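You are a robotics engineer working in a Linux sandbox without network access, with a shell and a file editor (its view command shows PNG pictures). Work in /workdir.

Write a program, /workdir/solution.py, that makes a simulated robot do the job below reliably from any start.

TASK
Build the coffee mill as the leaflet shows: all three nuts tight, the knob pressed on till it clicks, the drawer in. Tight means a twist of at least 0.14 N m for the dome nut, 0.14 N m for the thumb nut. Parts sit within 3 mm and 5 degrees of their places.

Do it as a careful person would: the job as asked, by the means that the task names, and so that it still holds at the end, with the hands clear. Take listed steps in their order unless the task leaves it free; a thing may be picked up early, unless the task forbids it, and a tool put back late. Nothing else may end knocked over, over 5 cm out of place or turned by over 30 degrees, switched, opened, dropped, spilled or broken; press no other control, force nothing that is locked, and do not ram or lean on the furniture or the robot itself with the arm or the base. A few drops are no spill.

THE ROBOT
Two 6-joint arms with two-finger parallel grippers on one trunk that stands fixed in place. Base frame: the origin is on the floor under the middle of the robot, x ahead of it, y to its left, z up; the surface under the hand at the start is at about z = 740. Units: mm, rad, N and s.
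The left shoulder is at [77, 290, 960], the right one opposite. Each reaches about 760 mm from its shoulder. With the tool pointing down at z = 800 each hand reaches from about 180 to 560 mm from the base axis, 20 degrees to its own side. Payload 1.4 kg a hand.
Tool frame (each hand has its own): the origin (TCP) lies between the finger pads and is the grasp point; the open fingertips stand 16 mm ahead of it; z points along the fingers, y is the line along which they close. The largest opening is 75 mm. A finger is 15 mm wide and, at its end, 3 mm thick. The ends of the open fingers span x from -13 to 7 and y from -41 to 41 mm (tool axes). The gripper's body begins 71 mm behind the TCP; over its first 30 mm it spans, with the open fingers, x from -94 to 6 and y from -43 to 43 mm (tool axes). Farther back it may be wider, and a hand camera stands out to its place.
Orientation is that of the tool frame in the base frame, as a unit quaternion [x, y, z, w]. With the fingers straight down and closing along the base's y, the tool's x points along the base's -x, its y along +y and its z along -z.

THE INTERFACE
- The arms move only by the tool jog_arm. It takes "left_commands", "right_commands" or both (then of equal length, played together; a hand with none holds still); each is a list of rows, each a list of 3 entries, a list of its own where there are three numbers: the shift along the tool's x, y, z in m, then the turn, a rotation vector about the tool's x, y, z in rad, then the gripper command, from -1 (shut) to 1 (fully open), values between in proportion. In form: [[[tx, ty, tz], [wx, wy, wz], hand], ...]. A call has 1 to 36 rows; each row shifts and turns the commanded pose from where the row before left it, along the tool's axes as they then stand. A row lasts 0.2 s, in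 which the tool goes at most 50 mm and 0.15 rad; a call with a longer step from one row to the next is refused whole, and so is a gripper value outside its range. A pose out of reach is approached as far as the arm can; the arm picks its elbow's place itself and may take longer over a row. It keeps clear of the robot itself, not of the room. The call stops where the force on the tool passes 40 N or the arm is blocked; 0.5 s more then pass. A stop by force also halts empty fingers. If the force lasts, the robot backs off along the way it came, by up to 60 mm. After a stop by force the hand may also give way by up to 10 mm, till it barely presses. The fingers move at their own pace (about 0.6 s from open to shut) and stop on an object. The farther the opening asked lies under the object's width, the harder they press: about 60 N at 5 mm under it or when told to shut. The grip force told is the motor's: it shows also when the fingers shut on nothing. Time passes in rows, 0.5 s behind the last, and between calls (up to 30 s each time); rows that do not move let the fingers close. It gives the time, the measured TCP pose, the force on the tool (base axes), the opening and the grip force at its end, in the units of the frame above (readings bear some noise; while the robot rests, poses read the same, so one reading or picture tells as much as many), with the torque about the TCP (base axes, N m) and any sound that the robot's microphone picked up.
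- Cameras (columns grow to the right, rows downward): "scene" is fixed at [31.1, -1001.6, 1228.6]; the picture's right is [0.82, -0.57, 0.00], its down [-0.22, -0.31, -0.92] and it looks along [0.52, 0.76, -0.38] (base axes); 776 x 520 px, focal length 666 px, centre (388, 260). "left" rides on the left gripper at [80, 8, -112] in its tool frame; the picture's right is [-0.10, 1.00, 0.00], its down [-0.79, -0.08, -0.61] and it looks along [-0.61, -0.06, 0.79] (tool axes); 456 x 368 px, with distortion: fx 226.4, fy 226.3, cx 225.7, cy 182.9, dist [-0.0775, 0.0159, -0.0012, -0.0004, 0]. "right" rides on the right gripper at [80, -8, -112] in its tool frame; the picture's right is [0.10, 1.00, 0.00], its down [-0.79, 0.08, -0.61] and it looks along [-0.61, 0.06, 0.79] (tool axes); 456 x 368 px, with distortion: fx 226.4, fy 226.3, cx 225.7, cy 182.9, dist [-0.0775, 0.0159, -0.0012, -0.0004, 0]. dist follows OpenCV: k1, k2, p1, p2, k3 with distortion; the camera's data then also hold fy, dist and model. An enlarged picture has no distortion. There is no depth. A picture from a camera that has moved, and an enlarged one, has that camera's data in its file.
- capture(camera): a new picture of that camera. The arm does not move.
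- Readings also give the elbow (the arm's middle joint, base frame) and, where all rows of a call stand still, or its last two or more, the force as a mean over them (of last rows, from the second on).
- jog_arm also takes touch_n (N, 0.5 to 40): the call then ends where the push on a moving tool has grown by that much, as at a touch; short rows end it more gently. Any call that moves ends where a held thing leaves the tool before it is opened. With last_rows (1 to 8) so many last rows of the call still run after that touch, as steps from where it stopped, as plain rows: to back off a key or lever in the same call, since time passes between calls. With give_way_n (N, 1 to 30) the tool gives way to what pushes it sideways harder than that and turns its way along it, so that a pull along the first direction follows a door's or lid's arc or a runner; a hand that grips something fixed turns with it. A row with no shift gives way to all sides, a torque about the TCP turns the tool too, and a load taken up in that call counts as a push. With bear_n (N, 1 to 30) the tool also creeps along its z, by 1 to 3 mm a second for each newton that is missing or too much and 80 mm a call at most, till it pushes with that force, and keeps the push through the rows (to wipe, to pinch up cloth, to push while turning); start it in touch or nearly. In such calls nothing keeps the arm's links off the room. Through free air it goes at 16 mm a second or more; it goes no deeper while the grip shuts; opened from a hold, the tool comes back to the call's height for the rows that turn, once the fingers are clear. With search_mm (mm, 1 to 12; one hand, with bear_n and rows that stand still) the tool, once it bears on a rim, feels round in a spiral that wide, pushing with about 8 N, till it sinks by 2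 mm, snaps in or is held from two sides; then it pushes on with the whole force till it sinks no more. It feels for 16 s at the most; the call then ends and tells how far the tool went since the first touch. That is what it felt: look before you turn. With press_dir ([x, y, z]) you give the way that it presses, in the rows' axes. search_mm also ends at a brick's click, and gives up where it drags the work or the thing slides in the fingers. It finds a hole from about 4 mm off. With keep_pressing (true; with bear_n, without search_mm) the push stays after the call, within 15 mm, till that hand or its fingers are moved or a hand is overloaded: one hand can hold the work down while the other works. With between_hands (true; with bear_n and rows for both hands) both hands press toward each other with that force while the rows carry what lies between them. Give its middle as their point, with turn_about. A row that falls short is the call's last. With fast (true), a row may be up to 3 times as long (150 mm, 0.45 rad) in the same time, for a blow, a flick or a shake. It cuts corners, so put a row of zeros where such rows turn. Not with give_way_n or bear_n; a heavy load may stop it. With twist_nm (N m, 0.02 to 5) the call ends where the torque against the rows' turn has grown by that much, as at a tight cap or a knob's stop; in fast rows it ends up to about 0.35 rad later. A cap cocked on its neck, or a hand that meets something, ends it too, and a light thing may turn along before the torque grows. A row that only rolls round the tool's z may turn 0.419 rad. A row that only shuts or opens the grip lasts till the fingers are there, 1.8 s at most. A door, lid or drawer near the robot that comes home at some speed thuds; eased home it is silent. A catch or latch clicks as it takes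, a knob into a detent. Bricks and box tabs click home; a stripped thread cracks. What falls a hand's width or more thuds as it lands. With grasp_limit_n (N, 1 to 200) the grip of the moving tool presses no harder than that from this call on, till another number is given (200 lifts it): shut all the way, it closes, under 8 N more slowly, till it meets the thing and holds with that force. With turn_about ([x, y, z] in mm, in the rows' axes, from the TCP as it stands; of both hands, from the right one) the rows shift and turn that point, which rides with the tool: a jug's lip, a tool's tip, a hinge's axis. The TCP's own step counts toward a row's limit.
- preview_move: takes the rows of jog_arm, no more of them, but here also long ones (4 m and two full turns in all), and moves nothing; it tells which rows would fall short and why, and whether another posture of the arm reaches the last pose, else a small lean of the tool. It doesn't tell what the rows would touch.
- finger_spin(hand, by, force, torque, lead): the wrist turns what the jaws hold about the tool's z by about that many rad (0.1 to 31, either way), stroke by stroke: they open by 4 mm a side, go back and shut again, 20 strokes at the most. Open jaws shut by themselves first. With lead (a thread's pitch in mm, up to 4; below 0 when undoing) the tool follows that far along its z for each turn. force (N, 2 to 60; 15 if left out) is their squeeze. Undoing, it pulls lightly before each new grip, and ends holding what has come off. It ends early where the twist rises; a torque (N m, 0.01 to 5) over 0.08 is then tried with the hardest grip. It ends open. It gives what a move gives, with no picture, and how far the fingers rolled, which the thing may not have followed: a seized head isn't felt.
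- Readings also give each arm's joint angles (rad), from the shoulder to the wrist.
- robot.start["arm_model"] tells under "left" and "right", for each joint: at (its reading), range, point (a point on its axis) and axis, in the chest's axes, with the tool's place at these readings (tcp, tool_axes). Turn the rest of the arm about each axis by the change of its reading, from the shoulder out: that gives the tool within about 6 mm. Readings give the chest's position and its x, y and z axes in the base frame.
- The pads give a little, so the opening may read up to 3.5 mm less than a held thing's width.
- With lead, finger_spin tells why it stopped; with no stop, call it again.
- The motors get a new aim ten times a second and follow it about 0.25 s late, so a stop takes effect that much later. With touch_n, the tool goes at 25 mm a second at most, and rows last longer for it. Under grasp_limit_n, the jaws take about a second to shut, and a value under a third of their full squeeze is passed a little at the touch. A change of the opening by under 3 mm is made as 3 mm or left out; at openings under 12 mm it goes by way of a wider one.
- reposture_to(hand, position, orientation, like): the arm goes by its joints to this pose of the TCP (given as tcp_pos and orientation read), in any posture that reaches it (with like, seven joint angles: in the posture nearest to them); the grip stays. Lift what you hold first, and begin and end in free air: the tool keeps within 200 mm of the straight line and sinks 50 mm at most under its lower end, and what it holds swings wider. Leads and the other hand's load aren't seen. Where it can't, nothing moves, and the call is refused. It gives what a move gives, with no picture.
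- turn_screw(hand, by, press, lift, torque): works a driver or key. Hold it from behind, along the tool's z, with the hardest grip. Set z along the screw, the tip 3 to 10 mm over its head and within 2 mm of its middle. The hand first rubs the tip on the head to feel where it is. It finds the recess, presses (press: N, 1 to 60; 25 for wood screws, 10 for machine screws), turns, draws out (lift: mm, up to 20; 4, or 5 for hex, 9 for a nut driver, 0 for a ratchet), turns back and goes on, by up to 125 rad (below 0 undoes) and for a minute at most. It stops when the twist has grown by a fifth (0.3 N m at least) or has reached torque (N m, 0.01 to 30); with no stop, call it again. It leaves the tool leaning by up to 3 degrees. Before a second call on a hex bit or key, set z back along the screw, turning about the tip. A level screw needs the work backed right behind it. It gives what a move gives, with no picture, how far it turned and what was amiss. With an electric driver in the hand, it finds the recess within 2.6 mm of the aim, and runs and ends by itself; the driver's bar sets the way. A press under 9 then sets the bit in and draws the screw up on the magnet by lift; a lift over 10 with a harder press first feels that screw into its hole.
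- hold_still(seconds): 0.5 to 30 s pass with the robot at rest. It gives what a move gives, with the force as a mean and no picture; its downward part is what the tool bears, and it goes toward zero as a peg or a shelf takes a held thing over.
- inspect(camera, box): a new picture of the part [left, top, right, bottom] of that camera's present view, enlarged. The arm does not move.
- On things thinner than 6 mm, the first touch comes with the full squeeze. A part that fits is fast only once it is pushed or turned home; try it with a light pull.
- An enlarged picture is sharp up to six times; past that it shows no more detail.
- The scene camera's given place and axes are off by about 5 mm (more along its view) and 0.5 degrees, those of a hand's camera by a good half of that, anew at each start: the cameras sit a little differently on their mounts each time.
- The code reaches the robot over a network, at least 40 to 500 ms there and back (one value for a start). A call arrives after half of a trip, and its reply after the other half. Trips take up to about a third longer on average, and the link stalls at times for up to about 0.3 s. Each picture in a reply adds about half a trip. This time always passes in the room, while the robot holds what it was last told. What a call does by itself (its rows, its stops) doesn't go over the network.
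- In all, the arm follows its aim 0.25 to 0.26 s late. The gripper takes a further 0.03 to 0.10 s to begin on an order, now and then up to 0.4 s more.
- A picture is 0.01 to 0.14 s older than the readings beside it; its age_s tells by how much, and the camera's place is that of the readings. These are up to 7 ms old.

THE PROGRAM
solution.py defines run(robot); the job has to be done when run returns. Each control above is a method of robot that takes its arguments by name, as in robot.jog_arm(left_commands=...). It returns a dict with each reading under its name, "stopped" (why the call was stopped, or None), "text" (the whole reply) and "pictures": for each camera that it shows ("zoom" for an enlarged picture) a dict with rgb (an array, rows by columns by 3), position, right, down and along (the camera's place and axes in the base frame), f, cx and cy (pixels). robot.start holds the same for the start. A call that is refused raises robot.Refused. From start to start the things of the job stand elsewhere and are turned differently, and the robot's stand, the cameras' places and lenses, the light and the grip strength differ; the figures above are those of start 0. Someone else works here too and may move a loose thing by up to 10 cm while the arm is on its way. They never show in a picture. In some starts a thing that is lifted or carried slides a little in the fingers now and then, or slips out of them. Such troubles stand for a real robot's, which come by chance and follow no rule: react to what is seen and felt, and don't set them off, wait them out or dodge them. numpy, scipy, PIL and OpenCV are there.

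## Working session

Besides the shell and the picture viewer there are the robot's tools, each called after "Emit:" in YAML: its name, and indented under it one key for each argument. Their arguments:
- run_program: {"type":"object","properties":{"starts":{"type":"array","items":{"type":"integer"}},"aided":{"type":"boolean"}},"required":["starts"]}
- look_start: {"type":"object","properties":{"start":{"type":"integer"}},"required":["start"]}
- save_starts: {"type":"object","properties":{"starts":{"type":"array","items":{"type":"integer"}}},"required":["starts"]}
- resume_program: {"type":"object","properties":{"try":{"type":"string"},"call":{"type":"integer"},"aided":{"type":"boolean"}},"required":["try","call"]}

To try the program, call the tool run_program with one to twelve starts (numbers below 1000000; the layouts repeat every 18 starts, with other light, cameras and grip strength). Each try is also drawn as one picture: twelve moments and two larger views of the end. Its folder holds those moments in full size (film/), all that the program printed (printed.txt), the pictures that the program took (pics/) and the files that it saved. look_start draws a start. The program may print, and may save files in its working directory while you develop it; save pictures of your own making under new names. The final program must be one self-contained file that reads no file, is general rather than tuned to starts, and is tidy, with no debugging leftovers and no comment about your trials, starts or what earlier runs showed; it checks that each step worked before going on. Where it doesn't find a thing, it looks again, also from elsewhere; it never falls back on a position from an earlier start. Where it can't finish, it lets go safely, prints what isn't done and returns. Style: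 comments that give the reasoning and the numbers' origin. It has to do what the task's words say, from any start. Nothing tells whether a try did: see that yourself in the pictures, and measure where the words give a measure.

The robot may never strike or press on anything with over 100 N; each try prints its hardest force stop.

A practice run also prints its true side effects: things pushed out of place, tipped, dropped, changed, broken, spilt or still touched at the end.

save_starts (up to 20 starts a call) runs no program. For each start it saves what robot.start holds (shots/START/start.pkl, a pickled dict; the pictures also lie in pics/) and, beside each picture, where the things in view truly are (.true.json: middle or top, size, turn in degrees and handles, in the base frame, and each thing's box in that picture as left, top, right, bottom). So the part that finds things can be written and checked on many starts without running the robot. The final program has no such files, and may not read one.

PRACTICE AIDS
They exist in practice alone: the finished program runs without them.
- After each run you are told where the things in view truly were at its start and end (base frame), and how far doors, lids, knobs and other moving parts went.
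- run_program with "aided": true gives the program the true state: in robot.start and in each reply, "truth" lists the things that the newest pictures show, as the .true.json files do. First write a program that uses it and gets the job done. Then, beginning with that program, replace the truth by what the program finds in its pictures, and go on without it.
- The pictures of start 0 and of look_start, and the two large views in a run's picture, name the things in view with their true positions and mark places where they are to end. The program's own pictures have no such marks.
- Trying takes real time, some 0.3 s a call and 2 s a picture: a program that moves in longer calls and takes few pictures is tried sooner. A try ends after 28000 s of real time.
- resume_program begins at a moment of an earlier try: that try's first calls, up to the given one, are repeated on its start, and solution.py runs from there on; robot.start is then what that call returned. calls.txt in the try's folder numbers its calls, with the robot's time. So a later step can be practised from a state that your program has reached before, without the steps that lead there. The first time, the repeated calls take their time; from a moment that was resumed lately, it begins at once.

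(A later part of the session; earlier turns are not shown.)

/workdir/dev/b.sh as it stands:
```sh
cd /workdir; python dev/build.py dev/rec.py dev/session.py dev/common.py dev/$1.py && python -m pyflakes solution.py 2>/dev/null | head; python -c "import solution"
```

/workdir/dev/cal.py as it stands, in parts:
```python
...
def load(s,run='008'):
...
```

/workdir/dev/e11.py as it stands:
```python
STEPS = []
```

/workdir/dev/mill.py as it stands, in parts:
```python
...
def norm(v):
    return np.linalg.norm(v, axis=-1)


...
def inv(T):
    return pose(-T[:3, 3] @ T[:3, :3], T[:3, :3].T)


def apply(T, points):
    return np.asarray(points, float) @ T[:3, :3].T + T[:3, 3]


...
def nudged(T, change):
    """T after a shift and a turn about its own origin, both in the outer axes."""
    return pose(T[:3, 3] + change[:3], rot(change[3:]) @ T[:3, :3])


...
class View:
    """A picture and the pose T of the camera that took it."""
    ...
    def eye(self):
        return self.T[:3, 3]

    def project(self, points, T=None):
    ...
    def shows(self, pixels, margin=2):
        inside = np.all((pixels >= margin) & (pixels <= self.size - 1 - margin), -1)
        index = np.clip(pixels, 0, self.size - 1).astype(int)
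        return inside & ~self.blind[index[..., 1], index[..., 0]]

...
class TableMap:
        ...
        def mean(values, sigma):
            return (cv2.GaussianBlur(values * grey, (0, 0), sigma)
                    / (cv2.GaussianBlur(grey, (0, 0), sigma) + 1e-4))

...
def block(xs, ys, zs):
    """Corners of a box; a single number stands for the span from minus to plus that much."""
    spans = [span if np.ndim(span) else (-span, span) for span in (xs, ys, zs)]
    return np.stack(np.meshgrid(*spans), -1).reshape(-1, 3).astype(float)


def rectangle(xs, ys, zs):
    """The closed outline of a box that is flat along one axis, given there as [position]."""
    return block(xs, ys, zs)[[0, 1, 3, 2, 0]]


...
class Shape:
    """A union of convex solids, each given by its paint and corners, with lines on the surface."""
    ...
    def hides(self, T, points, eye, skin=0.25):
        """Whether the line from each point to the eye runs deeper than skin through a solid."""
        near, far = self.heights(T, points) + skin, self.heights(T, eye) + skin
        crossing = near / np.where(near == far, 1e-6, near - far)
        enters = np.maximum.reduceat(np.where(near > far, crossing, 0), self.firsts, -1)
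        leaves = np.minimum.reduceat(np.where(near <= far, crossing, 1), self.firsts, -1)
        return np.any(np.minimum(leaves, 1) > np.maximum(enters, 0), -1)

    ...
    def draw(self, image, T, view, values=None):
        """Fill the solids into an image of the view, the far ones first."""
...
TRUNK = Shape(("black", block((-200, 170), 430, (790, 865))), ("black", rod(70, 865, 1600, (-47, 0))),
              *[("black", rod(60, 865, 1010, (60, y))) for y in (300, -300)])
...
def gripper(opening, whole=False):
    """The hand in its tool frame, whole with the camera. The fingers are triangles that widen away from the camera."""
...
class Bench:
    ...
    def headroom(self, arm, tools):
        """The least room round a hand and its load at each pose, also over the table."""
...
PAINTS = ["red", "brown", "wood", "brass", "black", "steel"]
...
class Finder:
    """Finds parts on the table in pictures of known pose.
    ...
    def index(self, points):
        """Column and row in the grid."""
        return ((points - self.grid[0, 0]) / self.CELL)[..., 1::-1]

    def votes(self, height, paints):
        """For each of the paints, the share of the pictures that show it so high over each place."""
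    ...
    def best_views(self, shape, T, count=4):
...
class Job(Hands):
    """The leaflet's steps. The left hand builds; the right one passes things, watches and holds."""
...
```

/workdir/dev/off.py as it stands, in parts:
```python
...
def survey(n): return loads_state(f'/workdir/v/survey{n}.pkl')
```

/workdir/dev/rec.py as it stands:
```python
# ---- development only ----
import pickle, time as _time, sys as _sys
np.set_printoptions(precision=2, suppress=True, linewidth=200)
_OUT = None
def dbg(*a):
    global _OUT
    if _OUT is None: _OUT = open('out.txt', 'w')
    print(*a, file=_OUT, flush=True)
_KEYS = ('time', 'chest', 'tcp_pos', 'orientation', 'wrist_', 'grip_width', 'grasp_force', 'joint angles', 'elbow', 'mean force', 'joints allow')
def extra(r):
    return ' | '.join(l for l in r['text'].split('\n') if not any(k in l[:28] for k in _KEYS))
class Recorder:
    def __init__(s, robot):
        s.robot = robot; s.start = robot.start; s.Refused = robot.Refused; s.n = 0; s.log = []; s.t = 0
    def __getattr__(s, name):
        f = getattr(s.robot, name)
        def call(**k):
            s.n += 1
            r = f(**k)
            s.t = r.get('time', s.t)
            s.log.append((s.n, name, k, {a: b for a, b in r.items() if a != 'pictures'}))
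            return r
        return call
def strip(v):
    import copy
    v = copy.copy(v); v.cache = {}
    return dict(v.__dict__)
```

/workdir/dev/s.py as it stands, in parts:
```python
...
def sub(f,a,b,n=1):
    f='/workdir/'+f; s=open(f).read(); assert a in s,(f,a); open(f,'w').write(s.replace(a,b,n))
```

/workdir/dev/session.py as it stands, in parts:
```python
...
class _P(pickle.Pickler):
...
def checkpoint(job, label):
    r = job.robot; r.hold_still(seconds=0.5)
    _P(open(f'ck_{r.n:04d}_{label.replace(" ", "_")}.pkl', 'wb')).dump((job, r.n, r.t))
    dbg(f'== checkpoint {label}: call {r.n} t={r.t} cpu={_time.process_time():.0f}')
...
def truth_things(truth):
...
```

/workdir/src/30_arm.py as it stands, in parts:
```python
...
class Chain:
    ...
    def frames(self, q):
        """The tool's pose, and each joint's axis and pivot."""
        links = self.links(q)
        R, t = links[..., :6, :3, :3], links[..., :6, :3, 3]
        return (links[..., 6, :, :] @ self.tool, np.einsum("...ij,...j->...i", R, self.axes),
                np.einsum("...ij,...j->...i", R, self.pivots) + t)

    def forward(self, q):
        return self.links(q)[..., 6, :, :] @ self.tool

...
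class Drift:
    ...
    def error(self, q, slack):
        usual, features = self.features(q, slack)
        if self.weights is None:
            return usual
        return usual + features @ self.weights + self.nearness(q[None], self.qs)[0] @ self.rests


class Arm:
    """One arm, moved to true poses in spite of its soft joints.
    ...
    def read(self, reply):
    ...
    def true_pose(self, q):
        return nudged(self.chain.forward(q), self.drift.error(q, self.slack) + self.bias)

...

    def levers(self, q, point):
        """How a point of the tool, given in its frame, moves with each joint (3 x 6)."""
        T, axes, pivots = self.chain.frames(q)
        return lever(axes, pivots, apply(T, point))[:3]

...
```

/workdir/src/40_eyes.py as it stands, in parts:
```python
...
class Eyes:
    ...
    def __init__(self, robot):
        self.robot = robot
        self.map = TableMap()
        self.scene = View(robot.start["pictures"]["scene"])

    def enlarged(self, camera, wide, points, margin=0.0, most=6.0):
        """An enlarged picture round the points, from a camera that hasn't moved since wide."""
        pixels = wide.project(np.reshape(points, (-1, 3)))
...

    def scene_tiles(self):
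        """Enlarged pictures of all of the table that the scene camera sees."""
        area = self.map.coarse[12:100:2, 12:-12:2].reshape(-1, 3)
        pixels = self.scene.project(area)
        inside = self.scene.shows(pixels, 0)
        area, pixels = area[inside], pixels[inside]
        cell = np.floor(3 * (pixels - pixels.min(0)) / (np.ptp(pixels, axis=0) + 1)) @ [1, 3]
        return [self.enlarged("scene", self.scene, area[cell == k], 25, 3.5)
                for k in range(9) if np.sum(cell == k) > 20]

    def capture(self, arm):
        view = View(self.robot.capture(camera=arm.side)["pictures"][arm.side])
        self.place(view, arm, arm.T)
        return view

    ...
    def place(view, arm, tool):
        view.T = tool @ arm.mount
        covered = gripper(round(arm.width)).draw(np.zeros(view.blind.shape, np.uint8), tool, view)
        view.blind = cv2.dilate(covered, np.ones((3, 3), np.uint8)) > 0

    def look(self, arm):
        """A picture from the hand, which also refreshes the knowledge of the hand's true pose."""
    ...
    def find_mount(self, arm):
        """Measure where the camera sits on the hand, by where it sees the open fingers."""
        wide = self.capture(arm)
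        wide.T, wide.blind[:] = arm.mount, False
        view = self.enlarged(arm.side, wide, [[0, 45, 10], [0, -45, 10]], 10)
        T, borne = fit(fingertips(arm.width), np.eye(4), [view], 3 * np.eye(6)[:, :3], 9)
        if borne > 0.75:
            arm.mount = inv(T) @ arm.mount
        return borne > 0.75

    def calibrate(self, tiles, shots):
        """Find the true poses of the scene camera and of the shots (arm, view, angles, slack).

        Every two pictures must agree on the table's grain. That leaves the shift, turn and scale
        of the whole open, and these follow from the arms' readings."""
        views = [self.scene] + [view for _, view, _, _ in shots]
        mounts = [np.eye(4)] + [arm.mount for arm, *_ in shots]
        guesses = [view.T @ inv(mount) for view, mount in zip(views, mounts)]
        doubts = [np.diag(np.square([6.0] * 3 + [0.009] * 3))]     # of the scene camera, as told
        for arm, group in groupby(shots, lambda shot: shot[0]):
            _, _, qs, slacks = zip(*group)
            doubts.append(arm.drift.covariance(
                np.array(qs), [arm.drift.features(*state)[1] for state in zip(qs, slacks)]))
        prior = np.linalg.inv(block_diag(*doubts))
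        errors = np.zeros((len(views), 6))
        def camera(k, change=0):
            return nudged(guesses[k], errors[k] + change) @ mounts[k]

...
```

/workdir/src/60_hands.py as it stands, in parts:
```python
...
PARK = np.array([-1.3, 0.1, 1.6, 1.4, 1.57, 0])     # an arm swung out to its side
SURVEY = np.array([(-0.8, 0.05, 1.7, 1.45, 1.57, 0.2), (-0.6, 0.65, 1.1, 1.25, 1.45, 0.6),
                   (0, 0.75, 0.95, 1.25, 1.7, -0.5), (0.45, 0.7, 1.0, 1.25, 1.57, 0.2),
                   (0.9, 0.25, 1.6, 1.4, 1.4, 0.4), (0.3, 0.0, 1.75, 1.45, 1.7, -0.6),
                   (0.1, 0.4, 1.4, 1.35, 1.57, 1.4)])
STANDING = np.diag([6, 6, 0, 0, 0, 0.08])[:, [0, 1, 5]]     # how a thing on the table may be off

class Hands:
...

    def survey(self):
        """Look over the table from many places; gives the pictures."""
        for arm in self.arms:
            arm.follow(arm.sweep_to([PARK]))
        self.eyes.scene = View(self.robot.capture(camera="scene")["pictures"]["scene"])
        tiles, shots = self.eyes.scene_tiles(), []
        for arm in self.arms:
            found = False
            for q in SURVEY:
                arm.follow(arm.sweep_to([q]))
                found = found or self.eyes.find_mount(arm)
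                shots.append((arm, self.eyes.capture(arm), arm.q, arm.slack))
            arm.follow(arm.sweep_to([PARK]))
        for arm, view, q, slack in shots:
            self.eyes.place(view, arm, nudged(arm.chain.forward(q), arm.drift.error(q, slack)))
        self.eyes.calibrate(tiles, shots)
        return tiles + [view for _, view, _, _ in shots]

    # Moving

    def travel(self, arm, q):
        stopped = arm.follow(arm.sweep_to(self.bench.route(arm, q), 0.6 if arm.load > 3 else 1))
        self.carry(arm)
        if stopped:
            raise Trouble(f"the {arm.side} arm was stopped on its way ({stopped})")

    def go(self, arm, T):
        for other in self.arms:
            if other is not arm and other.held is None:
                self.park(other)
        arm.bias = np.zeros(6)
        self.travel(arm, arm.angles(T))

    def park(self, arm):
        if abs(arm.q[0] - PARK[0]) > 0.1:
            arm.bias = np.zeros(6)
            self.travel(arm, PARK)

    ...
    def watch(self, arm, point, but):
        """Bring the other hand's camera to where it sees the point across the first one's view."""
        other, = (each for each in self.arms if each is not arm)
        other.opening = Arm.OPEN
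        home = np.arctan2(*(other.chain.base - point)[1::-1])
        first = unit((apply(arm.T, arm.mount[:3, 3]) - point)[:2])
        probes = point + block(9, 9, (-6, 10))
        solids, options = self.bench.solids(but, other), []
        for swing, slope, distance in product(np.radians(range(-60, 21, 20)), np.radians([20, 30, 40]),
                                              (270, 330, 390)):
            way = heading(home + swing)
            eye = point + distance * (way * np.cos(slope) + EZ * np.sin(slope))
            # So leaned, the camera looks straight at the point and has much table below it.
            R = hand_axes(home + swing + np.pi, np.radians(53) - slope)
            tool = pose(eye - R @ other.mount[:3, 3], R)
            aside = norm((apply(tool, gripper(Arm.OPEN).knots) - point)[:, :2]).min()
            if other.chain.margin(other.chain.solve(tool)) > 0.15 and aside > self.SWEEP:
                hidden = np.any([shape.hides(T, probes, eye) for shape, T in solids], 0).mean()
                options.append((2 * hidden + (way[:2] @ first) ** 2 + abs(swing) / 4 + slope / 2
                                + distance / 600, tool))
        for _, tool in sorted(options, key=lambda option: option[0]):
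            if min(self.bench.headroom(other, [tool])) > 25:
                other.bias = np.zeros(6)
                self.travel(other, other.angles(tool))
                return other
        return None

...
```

```bash
cd /workdir; export OMP_NUM_THREADS=1 OPENBLAS_NUM_THREADS=1; sh dev/b.sh e11; cat > dev/t20.py <<'E'
from off import *
ims=[]
for n in map(int,sys.argv[1:]):
    job,views,things=survey(n); F=Finder(job.eyes.map,views,[(TRUNK,np.eye(4))]); row=[]
    box=[t for t in things if t.name=='box'][0]
    for h in (6,45,84):
        V=F.votes(h,PAINTS); V[5]-=0.8*V[4]
        col=np.array([(255,0,0),(200,90,0),(255,220,180),(255,255,0),(0,80,255),(0,255,0)])
        im=np.ascontiguousarray(np.clip(np.tensordot(V,col,(0,0)),0,255).astype(np.uint8))
        cv2.polylines(im,[np.int32(F.index(apply(box.T,rectangle(73,73,[0]))))],True,(255,255,255))
        row.append(im[20:260,30:470][::-1,::-1])
    ims.append(np.hstack(row))
cv2.imwrite('v/a.png',np.vstack(ims)[...,::-1])
E
python dev/t20.py 0 6 8 11
```

```text
(no output)
```

View /workdir/v/a.png

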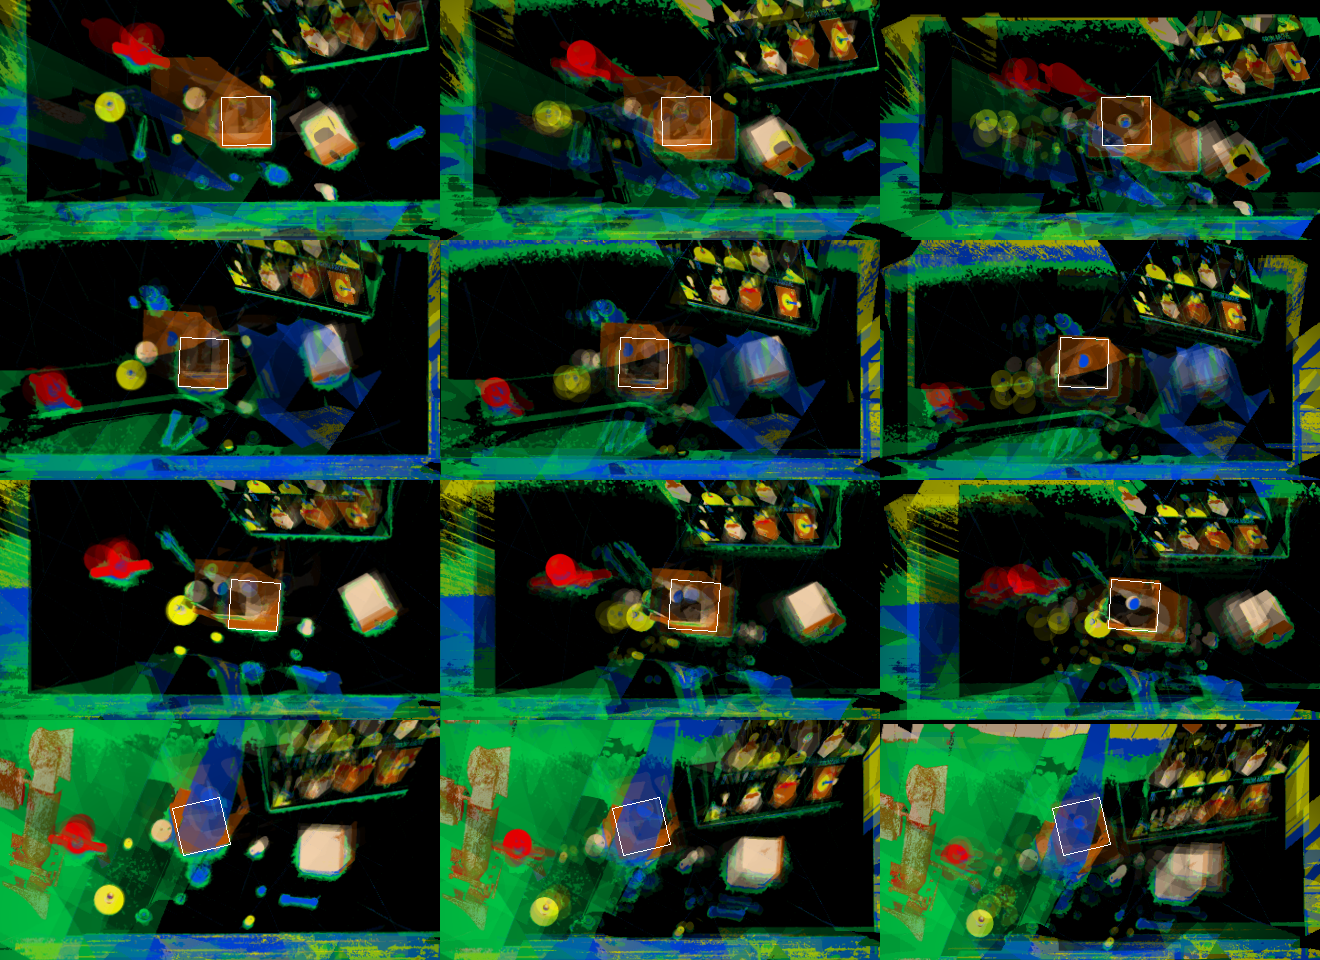

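```bash
cd /workdir; export OMP_NUM_THREADS=1 OPENBLAS_NUM_THREADS=1; cat > dev/t21.py <<'E'
from off import *
rows=[]
for n in map(int,sys.argv[1:]):
    job,views,things=survey(n); F=Finder(job.eyes.map,views,[(TRUNK,np.eye(4))])
    box=[t for t in things if t.name=='box'][0]
    vs=F.best_views(box.shape,box.T,4)
    rows.append(np.hstack([cv2.resize(v.rgb,(300,240),interpolation=cv2.INTER_AREA) for v in vs+[job.eyes.scene]]))
cv2.imwrite('v/a.png',np.vstack(rows)[...,::-1])
E
python dev/t21.py 0 6 8 11
```

```text
(no output)
```

View /workdir/v/a.png

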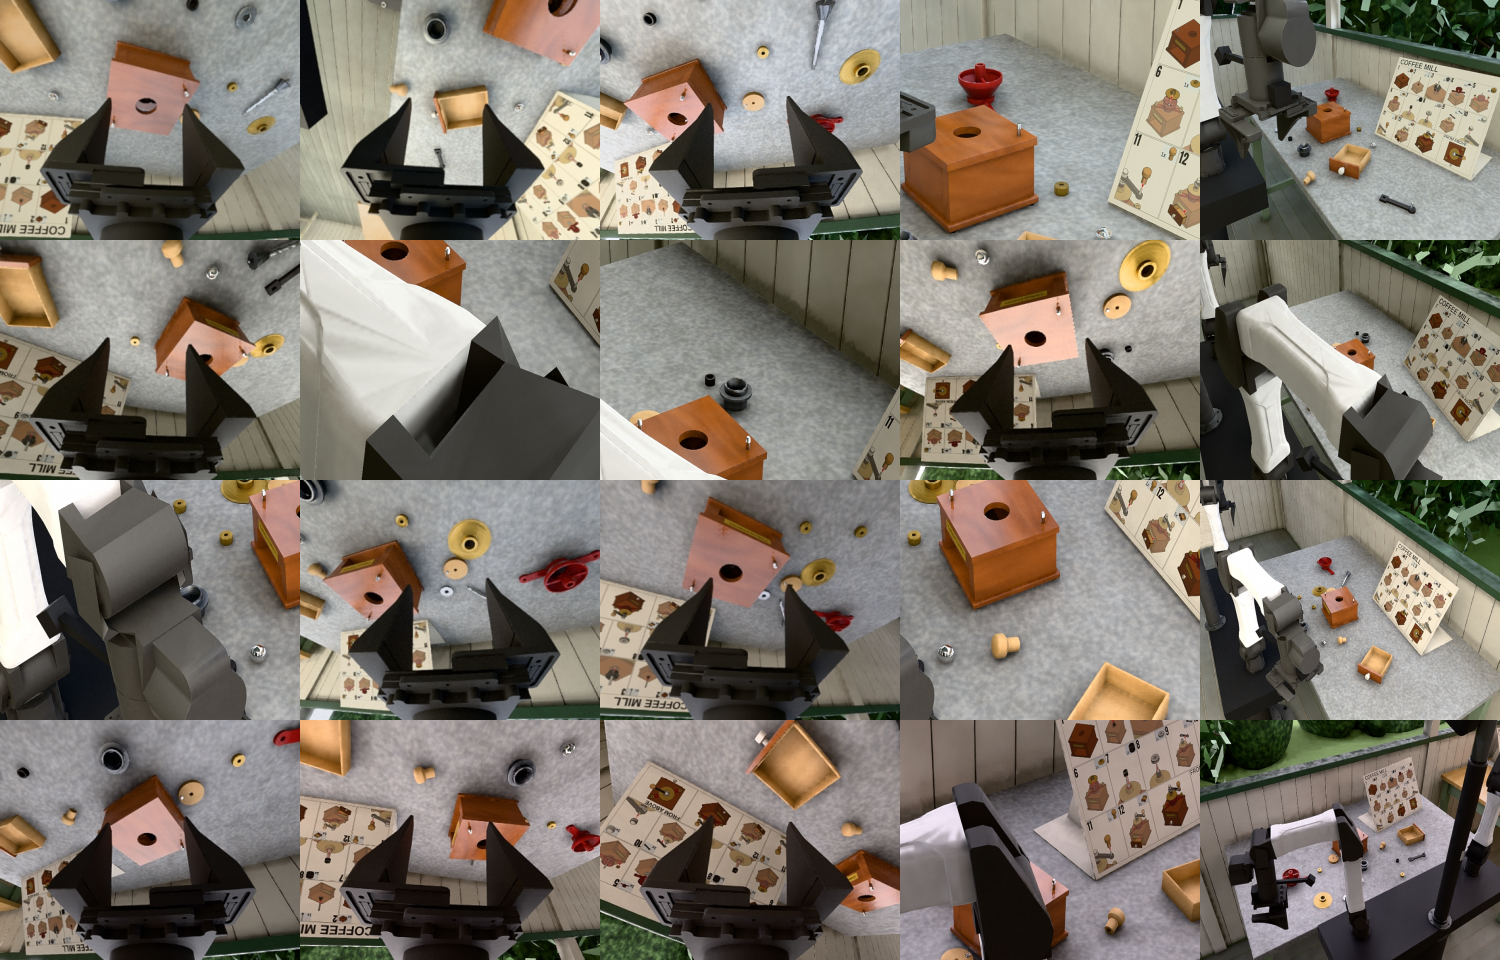

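```bash
cd /workdir; export OMP_NUM_THREADS=1 OPENBLAS_NUM_THREADS=1; cat dev/s.py dev/session.py dev/rec.py dev/t18.py | head -150; python - <<'E'
import pickle,numpy as np
for n in range(18):
    s=pickle.load(open(f'/workdir/shots/{n}/start.pkl','rb')); print(n,np.round(s['pictures']['scene']['position']),end=' | ')
E
```

```text
import sys
def sub(f,a,b,n=1):
    f='/workdir/'+f; s=open(f).read(); assert a in s,(f,a); open(f,'w').write(s.replace(a,b,n))
# ---- development only: checkpoints ----
import types, io, glob, os
_mod = types.ModuleType('millmod'); _mod.__dict__.update(globals()); _sys.modules['millmod'] = _mod
for _k, _v in list(globals().items()):
    if isinstance(_v, type) and _v.__module__ in (globals().get('__name__'), 'builtins') and _k[0] != '_' and _v.__qualname__ == _k and _k not in dir(__import__('builtins')):
        _v.__module__ = 'millmod'
class _P(pickle.Pickler):
    def persistent_id(s, o):
        if isinstance(o, Recorder): return ('robot',)
        if isinstance(o, Shape):
            for k, v in SHAPES.items():
                if v is o: return ('shape', k)
        if isinstance(o, View): o.cache = {}
        return None
def loads_state(f, robot=None):
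    class U(pickle.Unpickler):
        def persistent_load(s, p): return robot if p[0] == 'robot' else SHAPES[p[1]]
    return U(open(f, 'rb')).load()
def checkpoint(job, label):
    r = job.robot; r.hold_still(seconds=0.5)
    _P(open(f'ck_{r.n:04d}_{label.replace(" ", "_")}.pkl', 'wb')).dump((job, r.n, r.t))
    dbg(f'== checkpoint {label}: call {r.n} t={r.t} cpu={_time.process_time():.0f}')
def resumed(robot):
    """the checkpoint whose readings match this start, if it is a resumed try"""
    if robot.start['time'] < 1: return None
    me = os.path.basename(os.getcwd()).split('start')[-1]
    for f in sorted(glob.glob(f'/workdir/runs/*_start{me}/ck_*.pkl'), reverse=True):
        idx = open(os.path.dirname(f) + '/out.txt').read()
        n = int(os.path.basename(f)[3:7])
        ts = [float(l.split('t=')[1].split()[0]) for l in idx.split('\n') if l.startswith('== checkpoint') and f'call {n} ' in l]
        if ts and -0.06 < robot.start['time'] - ts[0] < (0.06 if '_start' in f and int(f.split('/')[-2][:3]) > 14 else 1.5):
            job, robot.n, robot.t = loads_state(f, robot); dbg('resumed from', f); return job, os.path.basename(f)[8:-4].replace('_', ' ')
    raise RuntimeError(f'no checkpoint for {robot.start["time"]}')
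_SN = [0]
def snap(view, items, label, scale=2, blockers=()):
    im = cv2.resize((255 * (view.rgb / 255.) ** 0.8).astype(np.uint8), None, fx=scale, fy=scale, interpolation=cv2.INTER_CUBIC)
    for sh, T in items:
        p, _ = sh.outline(T, view, blockers, count=250)
        if len(p) == 0: continue
        for x, y in np.rint((view.project(apply(T, p)) + 0.5) * scale - 0.5).astype(int): im[max(y - 1, 0):y + 1, max(x - 1, 0):x + 1] = (0, 255, 0)
    _SN[0] += 1; os.makedirs('snaps', exist_ok=True)
    cv2.imwrite(f'snaps/{_SN[0]:03d}_{label.replace(" ", "_")}.jpg', im[..., ::-1])
def show(T): return np.r_[T[:3, 3], np.degrees([yaw_of(T), tilt_of(T)])]
def diff(A, B): return change_between(A, B) * [1, 1, 1, 57.3, 57.3, 57.3]
TRUTH_NAMES = {'mill box': 'box', 'burr spindle': 'spindle', 'ring burr': 'ring burr', 'mill hopper': 'hopper', 'hopper lid': 'lid', 'spacer sleeve': 'sleeve', 'grind setting ring': 'setting ring', 'mill crank': 'crank', 'grounds drawer': 'drawer', 'thumb nut': 'thumb nut', 'dome nut': 'dome nut', 'crank knob': 'knob'}
def truth_things(truth):
    out = []
    for t in truth:
        n = TRUTH_NAMES.get(t['name'])
        if n is None or 'centre' not in t or any(o.name == n and norm(o.middle - t['centre']) < 3 for o in out): continue
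        R = rot(EZ * np.radians(t['yaw'])) @ rot(EX * np.radians(t['tilt']))
        out.append(Thing(n, pose(np.array(t['centre']) - R @ SHAPES[n].middle, R)))
    return out
# ---- development only ----
import pickle, time as _time, sys as _sys
np.set_printoptions(precision=2, suppress=True, linewidth=200)
_OUT = None
def dbg(*a):
    global _OUT
    if _OUT is None: _OUT = open('out.txt', 'w')
    print(*a, file=_OUT, flush=True)
_KEYS = ('time', 'chest', 'tcp_pos', 'orientation', 'wrist_', 'grip_width', 'grasp_force', 'joint angles', 'elbow', 'mean force', 'joints allow')
def extra(r):
    return ' | '.join(l for l in r['text'].split('\n') if not any(k in l[:28] for k in _KEYS))
class Recorder:
    def __init__(s, robot):
        s.robot = robot; s.start = robot.start; s.Refused = robot.Refused; s.n = 0; s.log = []; s.t = 0
    def __getattr__(s, name):
        f = getattr(s.robot, name)
        def call(**k):
            s.n += 1
            r = f(**k)
            s.t = r.get('time', s.t)
            s.log.append((s.n, name, k, {a: b for a, b in r.items() if a != 'pictures'}))
            return r
        return call
def strip(v):
    import copy
    v = copy.copy(v); v.cache = {}
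    return dict(v.__dict__)
from off import *
job,views,things=survey(4); v=views[-1]; print(job.left.chain.low,job.left.chain.high)
G=np.array([(x,y,745.) for x in range(220,781,20) for y in range(-580,581,20)]); G=G[np.minimum(norm(G[:,:2]-(60,300)),norm(G[:,:2]-(60,-300)))<730]
BOX=upright(590,10)
def cover(q):
    out=0
    for a in job.arms:
        T=a.chain.forward(q); job.eyes.place(v,a,T); p=v.project(G); ok=v.shows(p,8)&((G-v.eye)@v.T[:3,2]>50)
        ok&=~TRUNK.hides(np.eye(4),G,v.eye)&~SHAPES['box'].hides(BOX,G,v.eye)
        out=out+ok*np.minimum(v.f[0]*1.5*(v.eye[2]-740)/norm(G-v.eye)**2,1.2)
    return out
free=SHAPES['box'].distance(BOX,G+[0,0,5])>20
val=lambda c: -np.mean(1/(c[free]+0.5))
C=[cover(q) for q in SURVEY]; print([a.round() for a in job.left.chain.forward(SURVEY)[:,:3,3]]); base=sum(C); print(val(base),[round(val(base-c),3) for c in C])
rng=np.random.default_rng(0); cand=[]
while len(cand)<900:
    q=np.round(rng.uniform([-0.8,-0.2,0.75,0.9,1.1,-1.7],[1.0,0.9,2.0,1.45,2.0,1.7])*20)/20; T=job.left.chain.forward(q)
    low=apply(T,gripper(75,True).knots)
    if job.left.chain.margin(q)>0.1 and 955<low[:,2].min()<1020 and low[:,0].max()<640 and low[:,1].min()>-130 and TRUNK.gap(np.eye(4),gripper(75,True),T)>40: cand.append((q,cover(q)))
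cur=list(zip(SURVEY,C))
for it in range(3):
    q,c=max(cand,key=lambda e:val(sum(c for _,c in cur)+e[1])); cur.append((q,c)); tot=sum(c for _,c in cur); print(q,job.left.chain.forward(q)[:3,3].round(),val(tot),np.percentile(tot[free],[1,5,25,50]))
print([round(val(tot-c),3) for _,c in cur]); print(np.percentile(base[free],[1,5,25,50]))
0 [   31. -1002.  1229.] | 1 [  64.  688. 1482.] | 2 [ 189. -125. 1861.] | 3 [ 431. -864. 1479.] | 4 [  -29. -1201.  1342.] | 5 [ 280.  537. 1697.] | 6 [   7. -702. 1444.] | 7 [  85.  853. 1558.] | 8 [   31. -1111.  1658.] | 9 [ 223. -695. 2059.] | 10 [  94. -847. 1458.] | 11 [-506.  667. 1704.] | 12 [  87.  976. 1271.] | 13 [ 319. -925. 1219.] | 14 [  19. -742. 2004.] | 15 [ 367. -868. 1435.] | 16 [ 101.  -15. 1891.] | 17 [ 248.  974. 1176.] | 
```

```bash
cd /workdir; export OMP_NUM_THREADS=1 OPENBLAS_NUM_THREADS=1; grep -n "scene" src/7*.py src/6*.py | grep -v '^src/60_hands.py:3' ; python - <<'E'
import sys; sys.path.insert(0,'dev')
from s import sub
sub('src/30_arm.py','''    def levers(self, q, point):''','''    def body(self, q):
        """The links and the hand, roughly."""
        T, _, pivots = self.chain.frames(q)
        links = [np.vstack(pivots[k:k + 2, None] + block(52, 52, 52)) for k in (1, 2, 3)]
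        hand = [apply(T, corners) for corners in gripper(self.OPEN, True).solids]
        return Shape(*[("black", corners) for corners in links + hand])

    def levers(self, q, point):''')
s=open('src/40_eyes.py').read()
a=s.index('    def scene_tiles(self):'); b=s.index('        cell = np.floor')
s=s[:a]+'''    def hidden_by(self, body):
        """The share of the table that the body hides from the scene camera."""
        return body.hides(np.eye(4), self.area, self.scene.eye).mean()

    def scene_tiles(self, bodies):
        """Enlarged pictures of all of the table that the scene camera sees past the bodies."""
        covered = np.zeros(self.scene.blind.shape, np.uint8)
        for body in bodies:
            body.draw(covered, np.eye(4), self.scene)
        self.scene.blind = covered > 0
        area = self.area[self.scene.shows(self.scene.project(self.area), 0)]
        pixels = self.scene.project(area)
'''+s[b:]
s=s.replace('''        self.scene = View(robot.start["pictures"]["scene"])
''','''        self.scene = View(robot.start["pictures"]["scene"])
        self.area = self.map.coarse[12:92:2, 16:-16:2].reshape(-1, 3)      # within the arms' reach
        self.mounted = set()        # the arms whose camera's place has been measured
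''')
s=s.replace('''            arm.mount = inv(T) @ arm.mount
        return borne > 0.75
''','''            arm.mount = inv(T) @ arm.mount
            self.mounted.add(arm)
''')
s=s.replace('''        views = [self.scene] + [view for _, view, _, _ in shots]
''','''        for arm, view, q, slack in shots:
            self.place(view, arm, nudged(arm.chain.forward(q), arm.drift.error(q, slack)))
        views = [self.scene] + [view for _, view, _, _ in shots]
''')
open('src/40_eyes.py','w').write(s)
s=open('src/60_hands.py').read()
a=s.index('    def survey(self):'); b=s.index('    # Moving')
s=s[:a]+'''    def survey(self):
        """Pictures of the whole table. The first survey also maps it, and calibrates by the map."""
        eyes, shots = self.eyes, []
        first = eyes.map.edges is None
        for arm in sorted(self.arms, key=lambda arm: -norm(arm.chain.base - eyes.scene.eye)):
            self.park(self.other(arm))
            arm.opening = Arm.OPEN
            stations = [q for q in SURVEY if min(self.bench.headroom(arm, [arm.true_pose(q)])) > 30]
            for q in stations:
                arm.bias = np.zeros(6)
                self.travel(arm, q)
                if first and arm not in eyes.mounted:
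                    eyes.find_mount(arm)
                shots.append((arm, eyes.capture(arm) if first else eyes.look(arm), arm.q, arm.slack))
        # The arm nearer to the scene camera came last, and now gets out of its sight.
        self.travel(arm, min([PARK, *stations], key=lambda q: eyes.hidden_by(arm.body(q))))
        tiles = eyes.scene_tiles([TRUNK] + [arm.body(arm.q) for arm in self.arms])
        if first:
            eyes.calibrate(tiles, shots)
        return tiles + [view for _, view, _, _ in shots]

    def other(self, arm):
        return self.right if arm is self.left else self.left

'''+s[b:]
s=s.replace('''(0.3, 0.0, 1.75, 1.45, 1.7, -0.6),
                   (0.1''','''(0.3, 0.0, 1.75, 1.45, 1.7, -0.6),
                   (0, 0.3, 1.5, 1.35, 1.85, -1.65), (0, -0.15, 1.8, 1.3, 1.4, 0.05),
                   (0.1''')
s=s.replace('''        for other in self.arms:
            if other is not arm and other.held is None:
                self.park(other)
''','''        if self.other(arm).held is None:
            self.park(self.other(arm))
''')
s=s.replace("        other, = (each for each in self.arms if each is not arm)\n","        other = self.other(arm)\n")
open('src/60_hands.py','w').write(s)
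open('dev/e11.py','w').write('''STEPS = []
def run(robot):
    import traceback
    robot = Recorder(robot)
    try:
        job = Job(robot); views = job.survey(); truth = list(robot.start['truth'])
        for e in robot.log: truth += e[3].get('truth') or []
        n = os.getcwd().split('start')[-1]
        _P(open(f'/workdir/v/survey{n}.pkl', 'wb')).dump((job, views, truth_things(truth)))
        checkpoint(job, 'surveyed'); dbg(len(views), len(job.eyes.mounted))
    except Exception: dbg(traceback.format_exc())
''')
E
sh dev/b.sh e11; cat dev/dry.py; df -h /workdir | tail -1
```

```text
# dry.py CHECKPOINT STEP: plans a step up to its first robot call
from off import *
import solution, traceback
class Stop(Exception): pass
class Fake:
    n=0; t=0
    def __getattr__(s,k): raise Stop(k)
solution.dbg=print
job,n,t=loads_state(sys.argv[1], Fake())
for name in sys.argv[2:]:
    try: dict(STEPS)[name](job)
    except Stop as e: print(name,'->',e)
/dev/vda        252G  4.1G   78G   5% /
```

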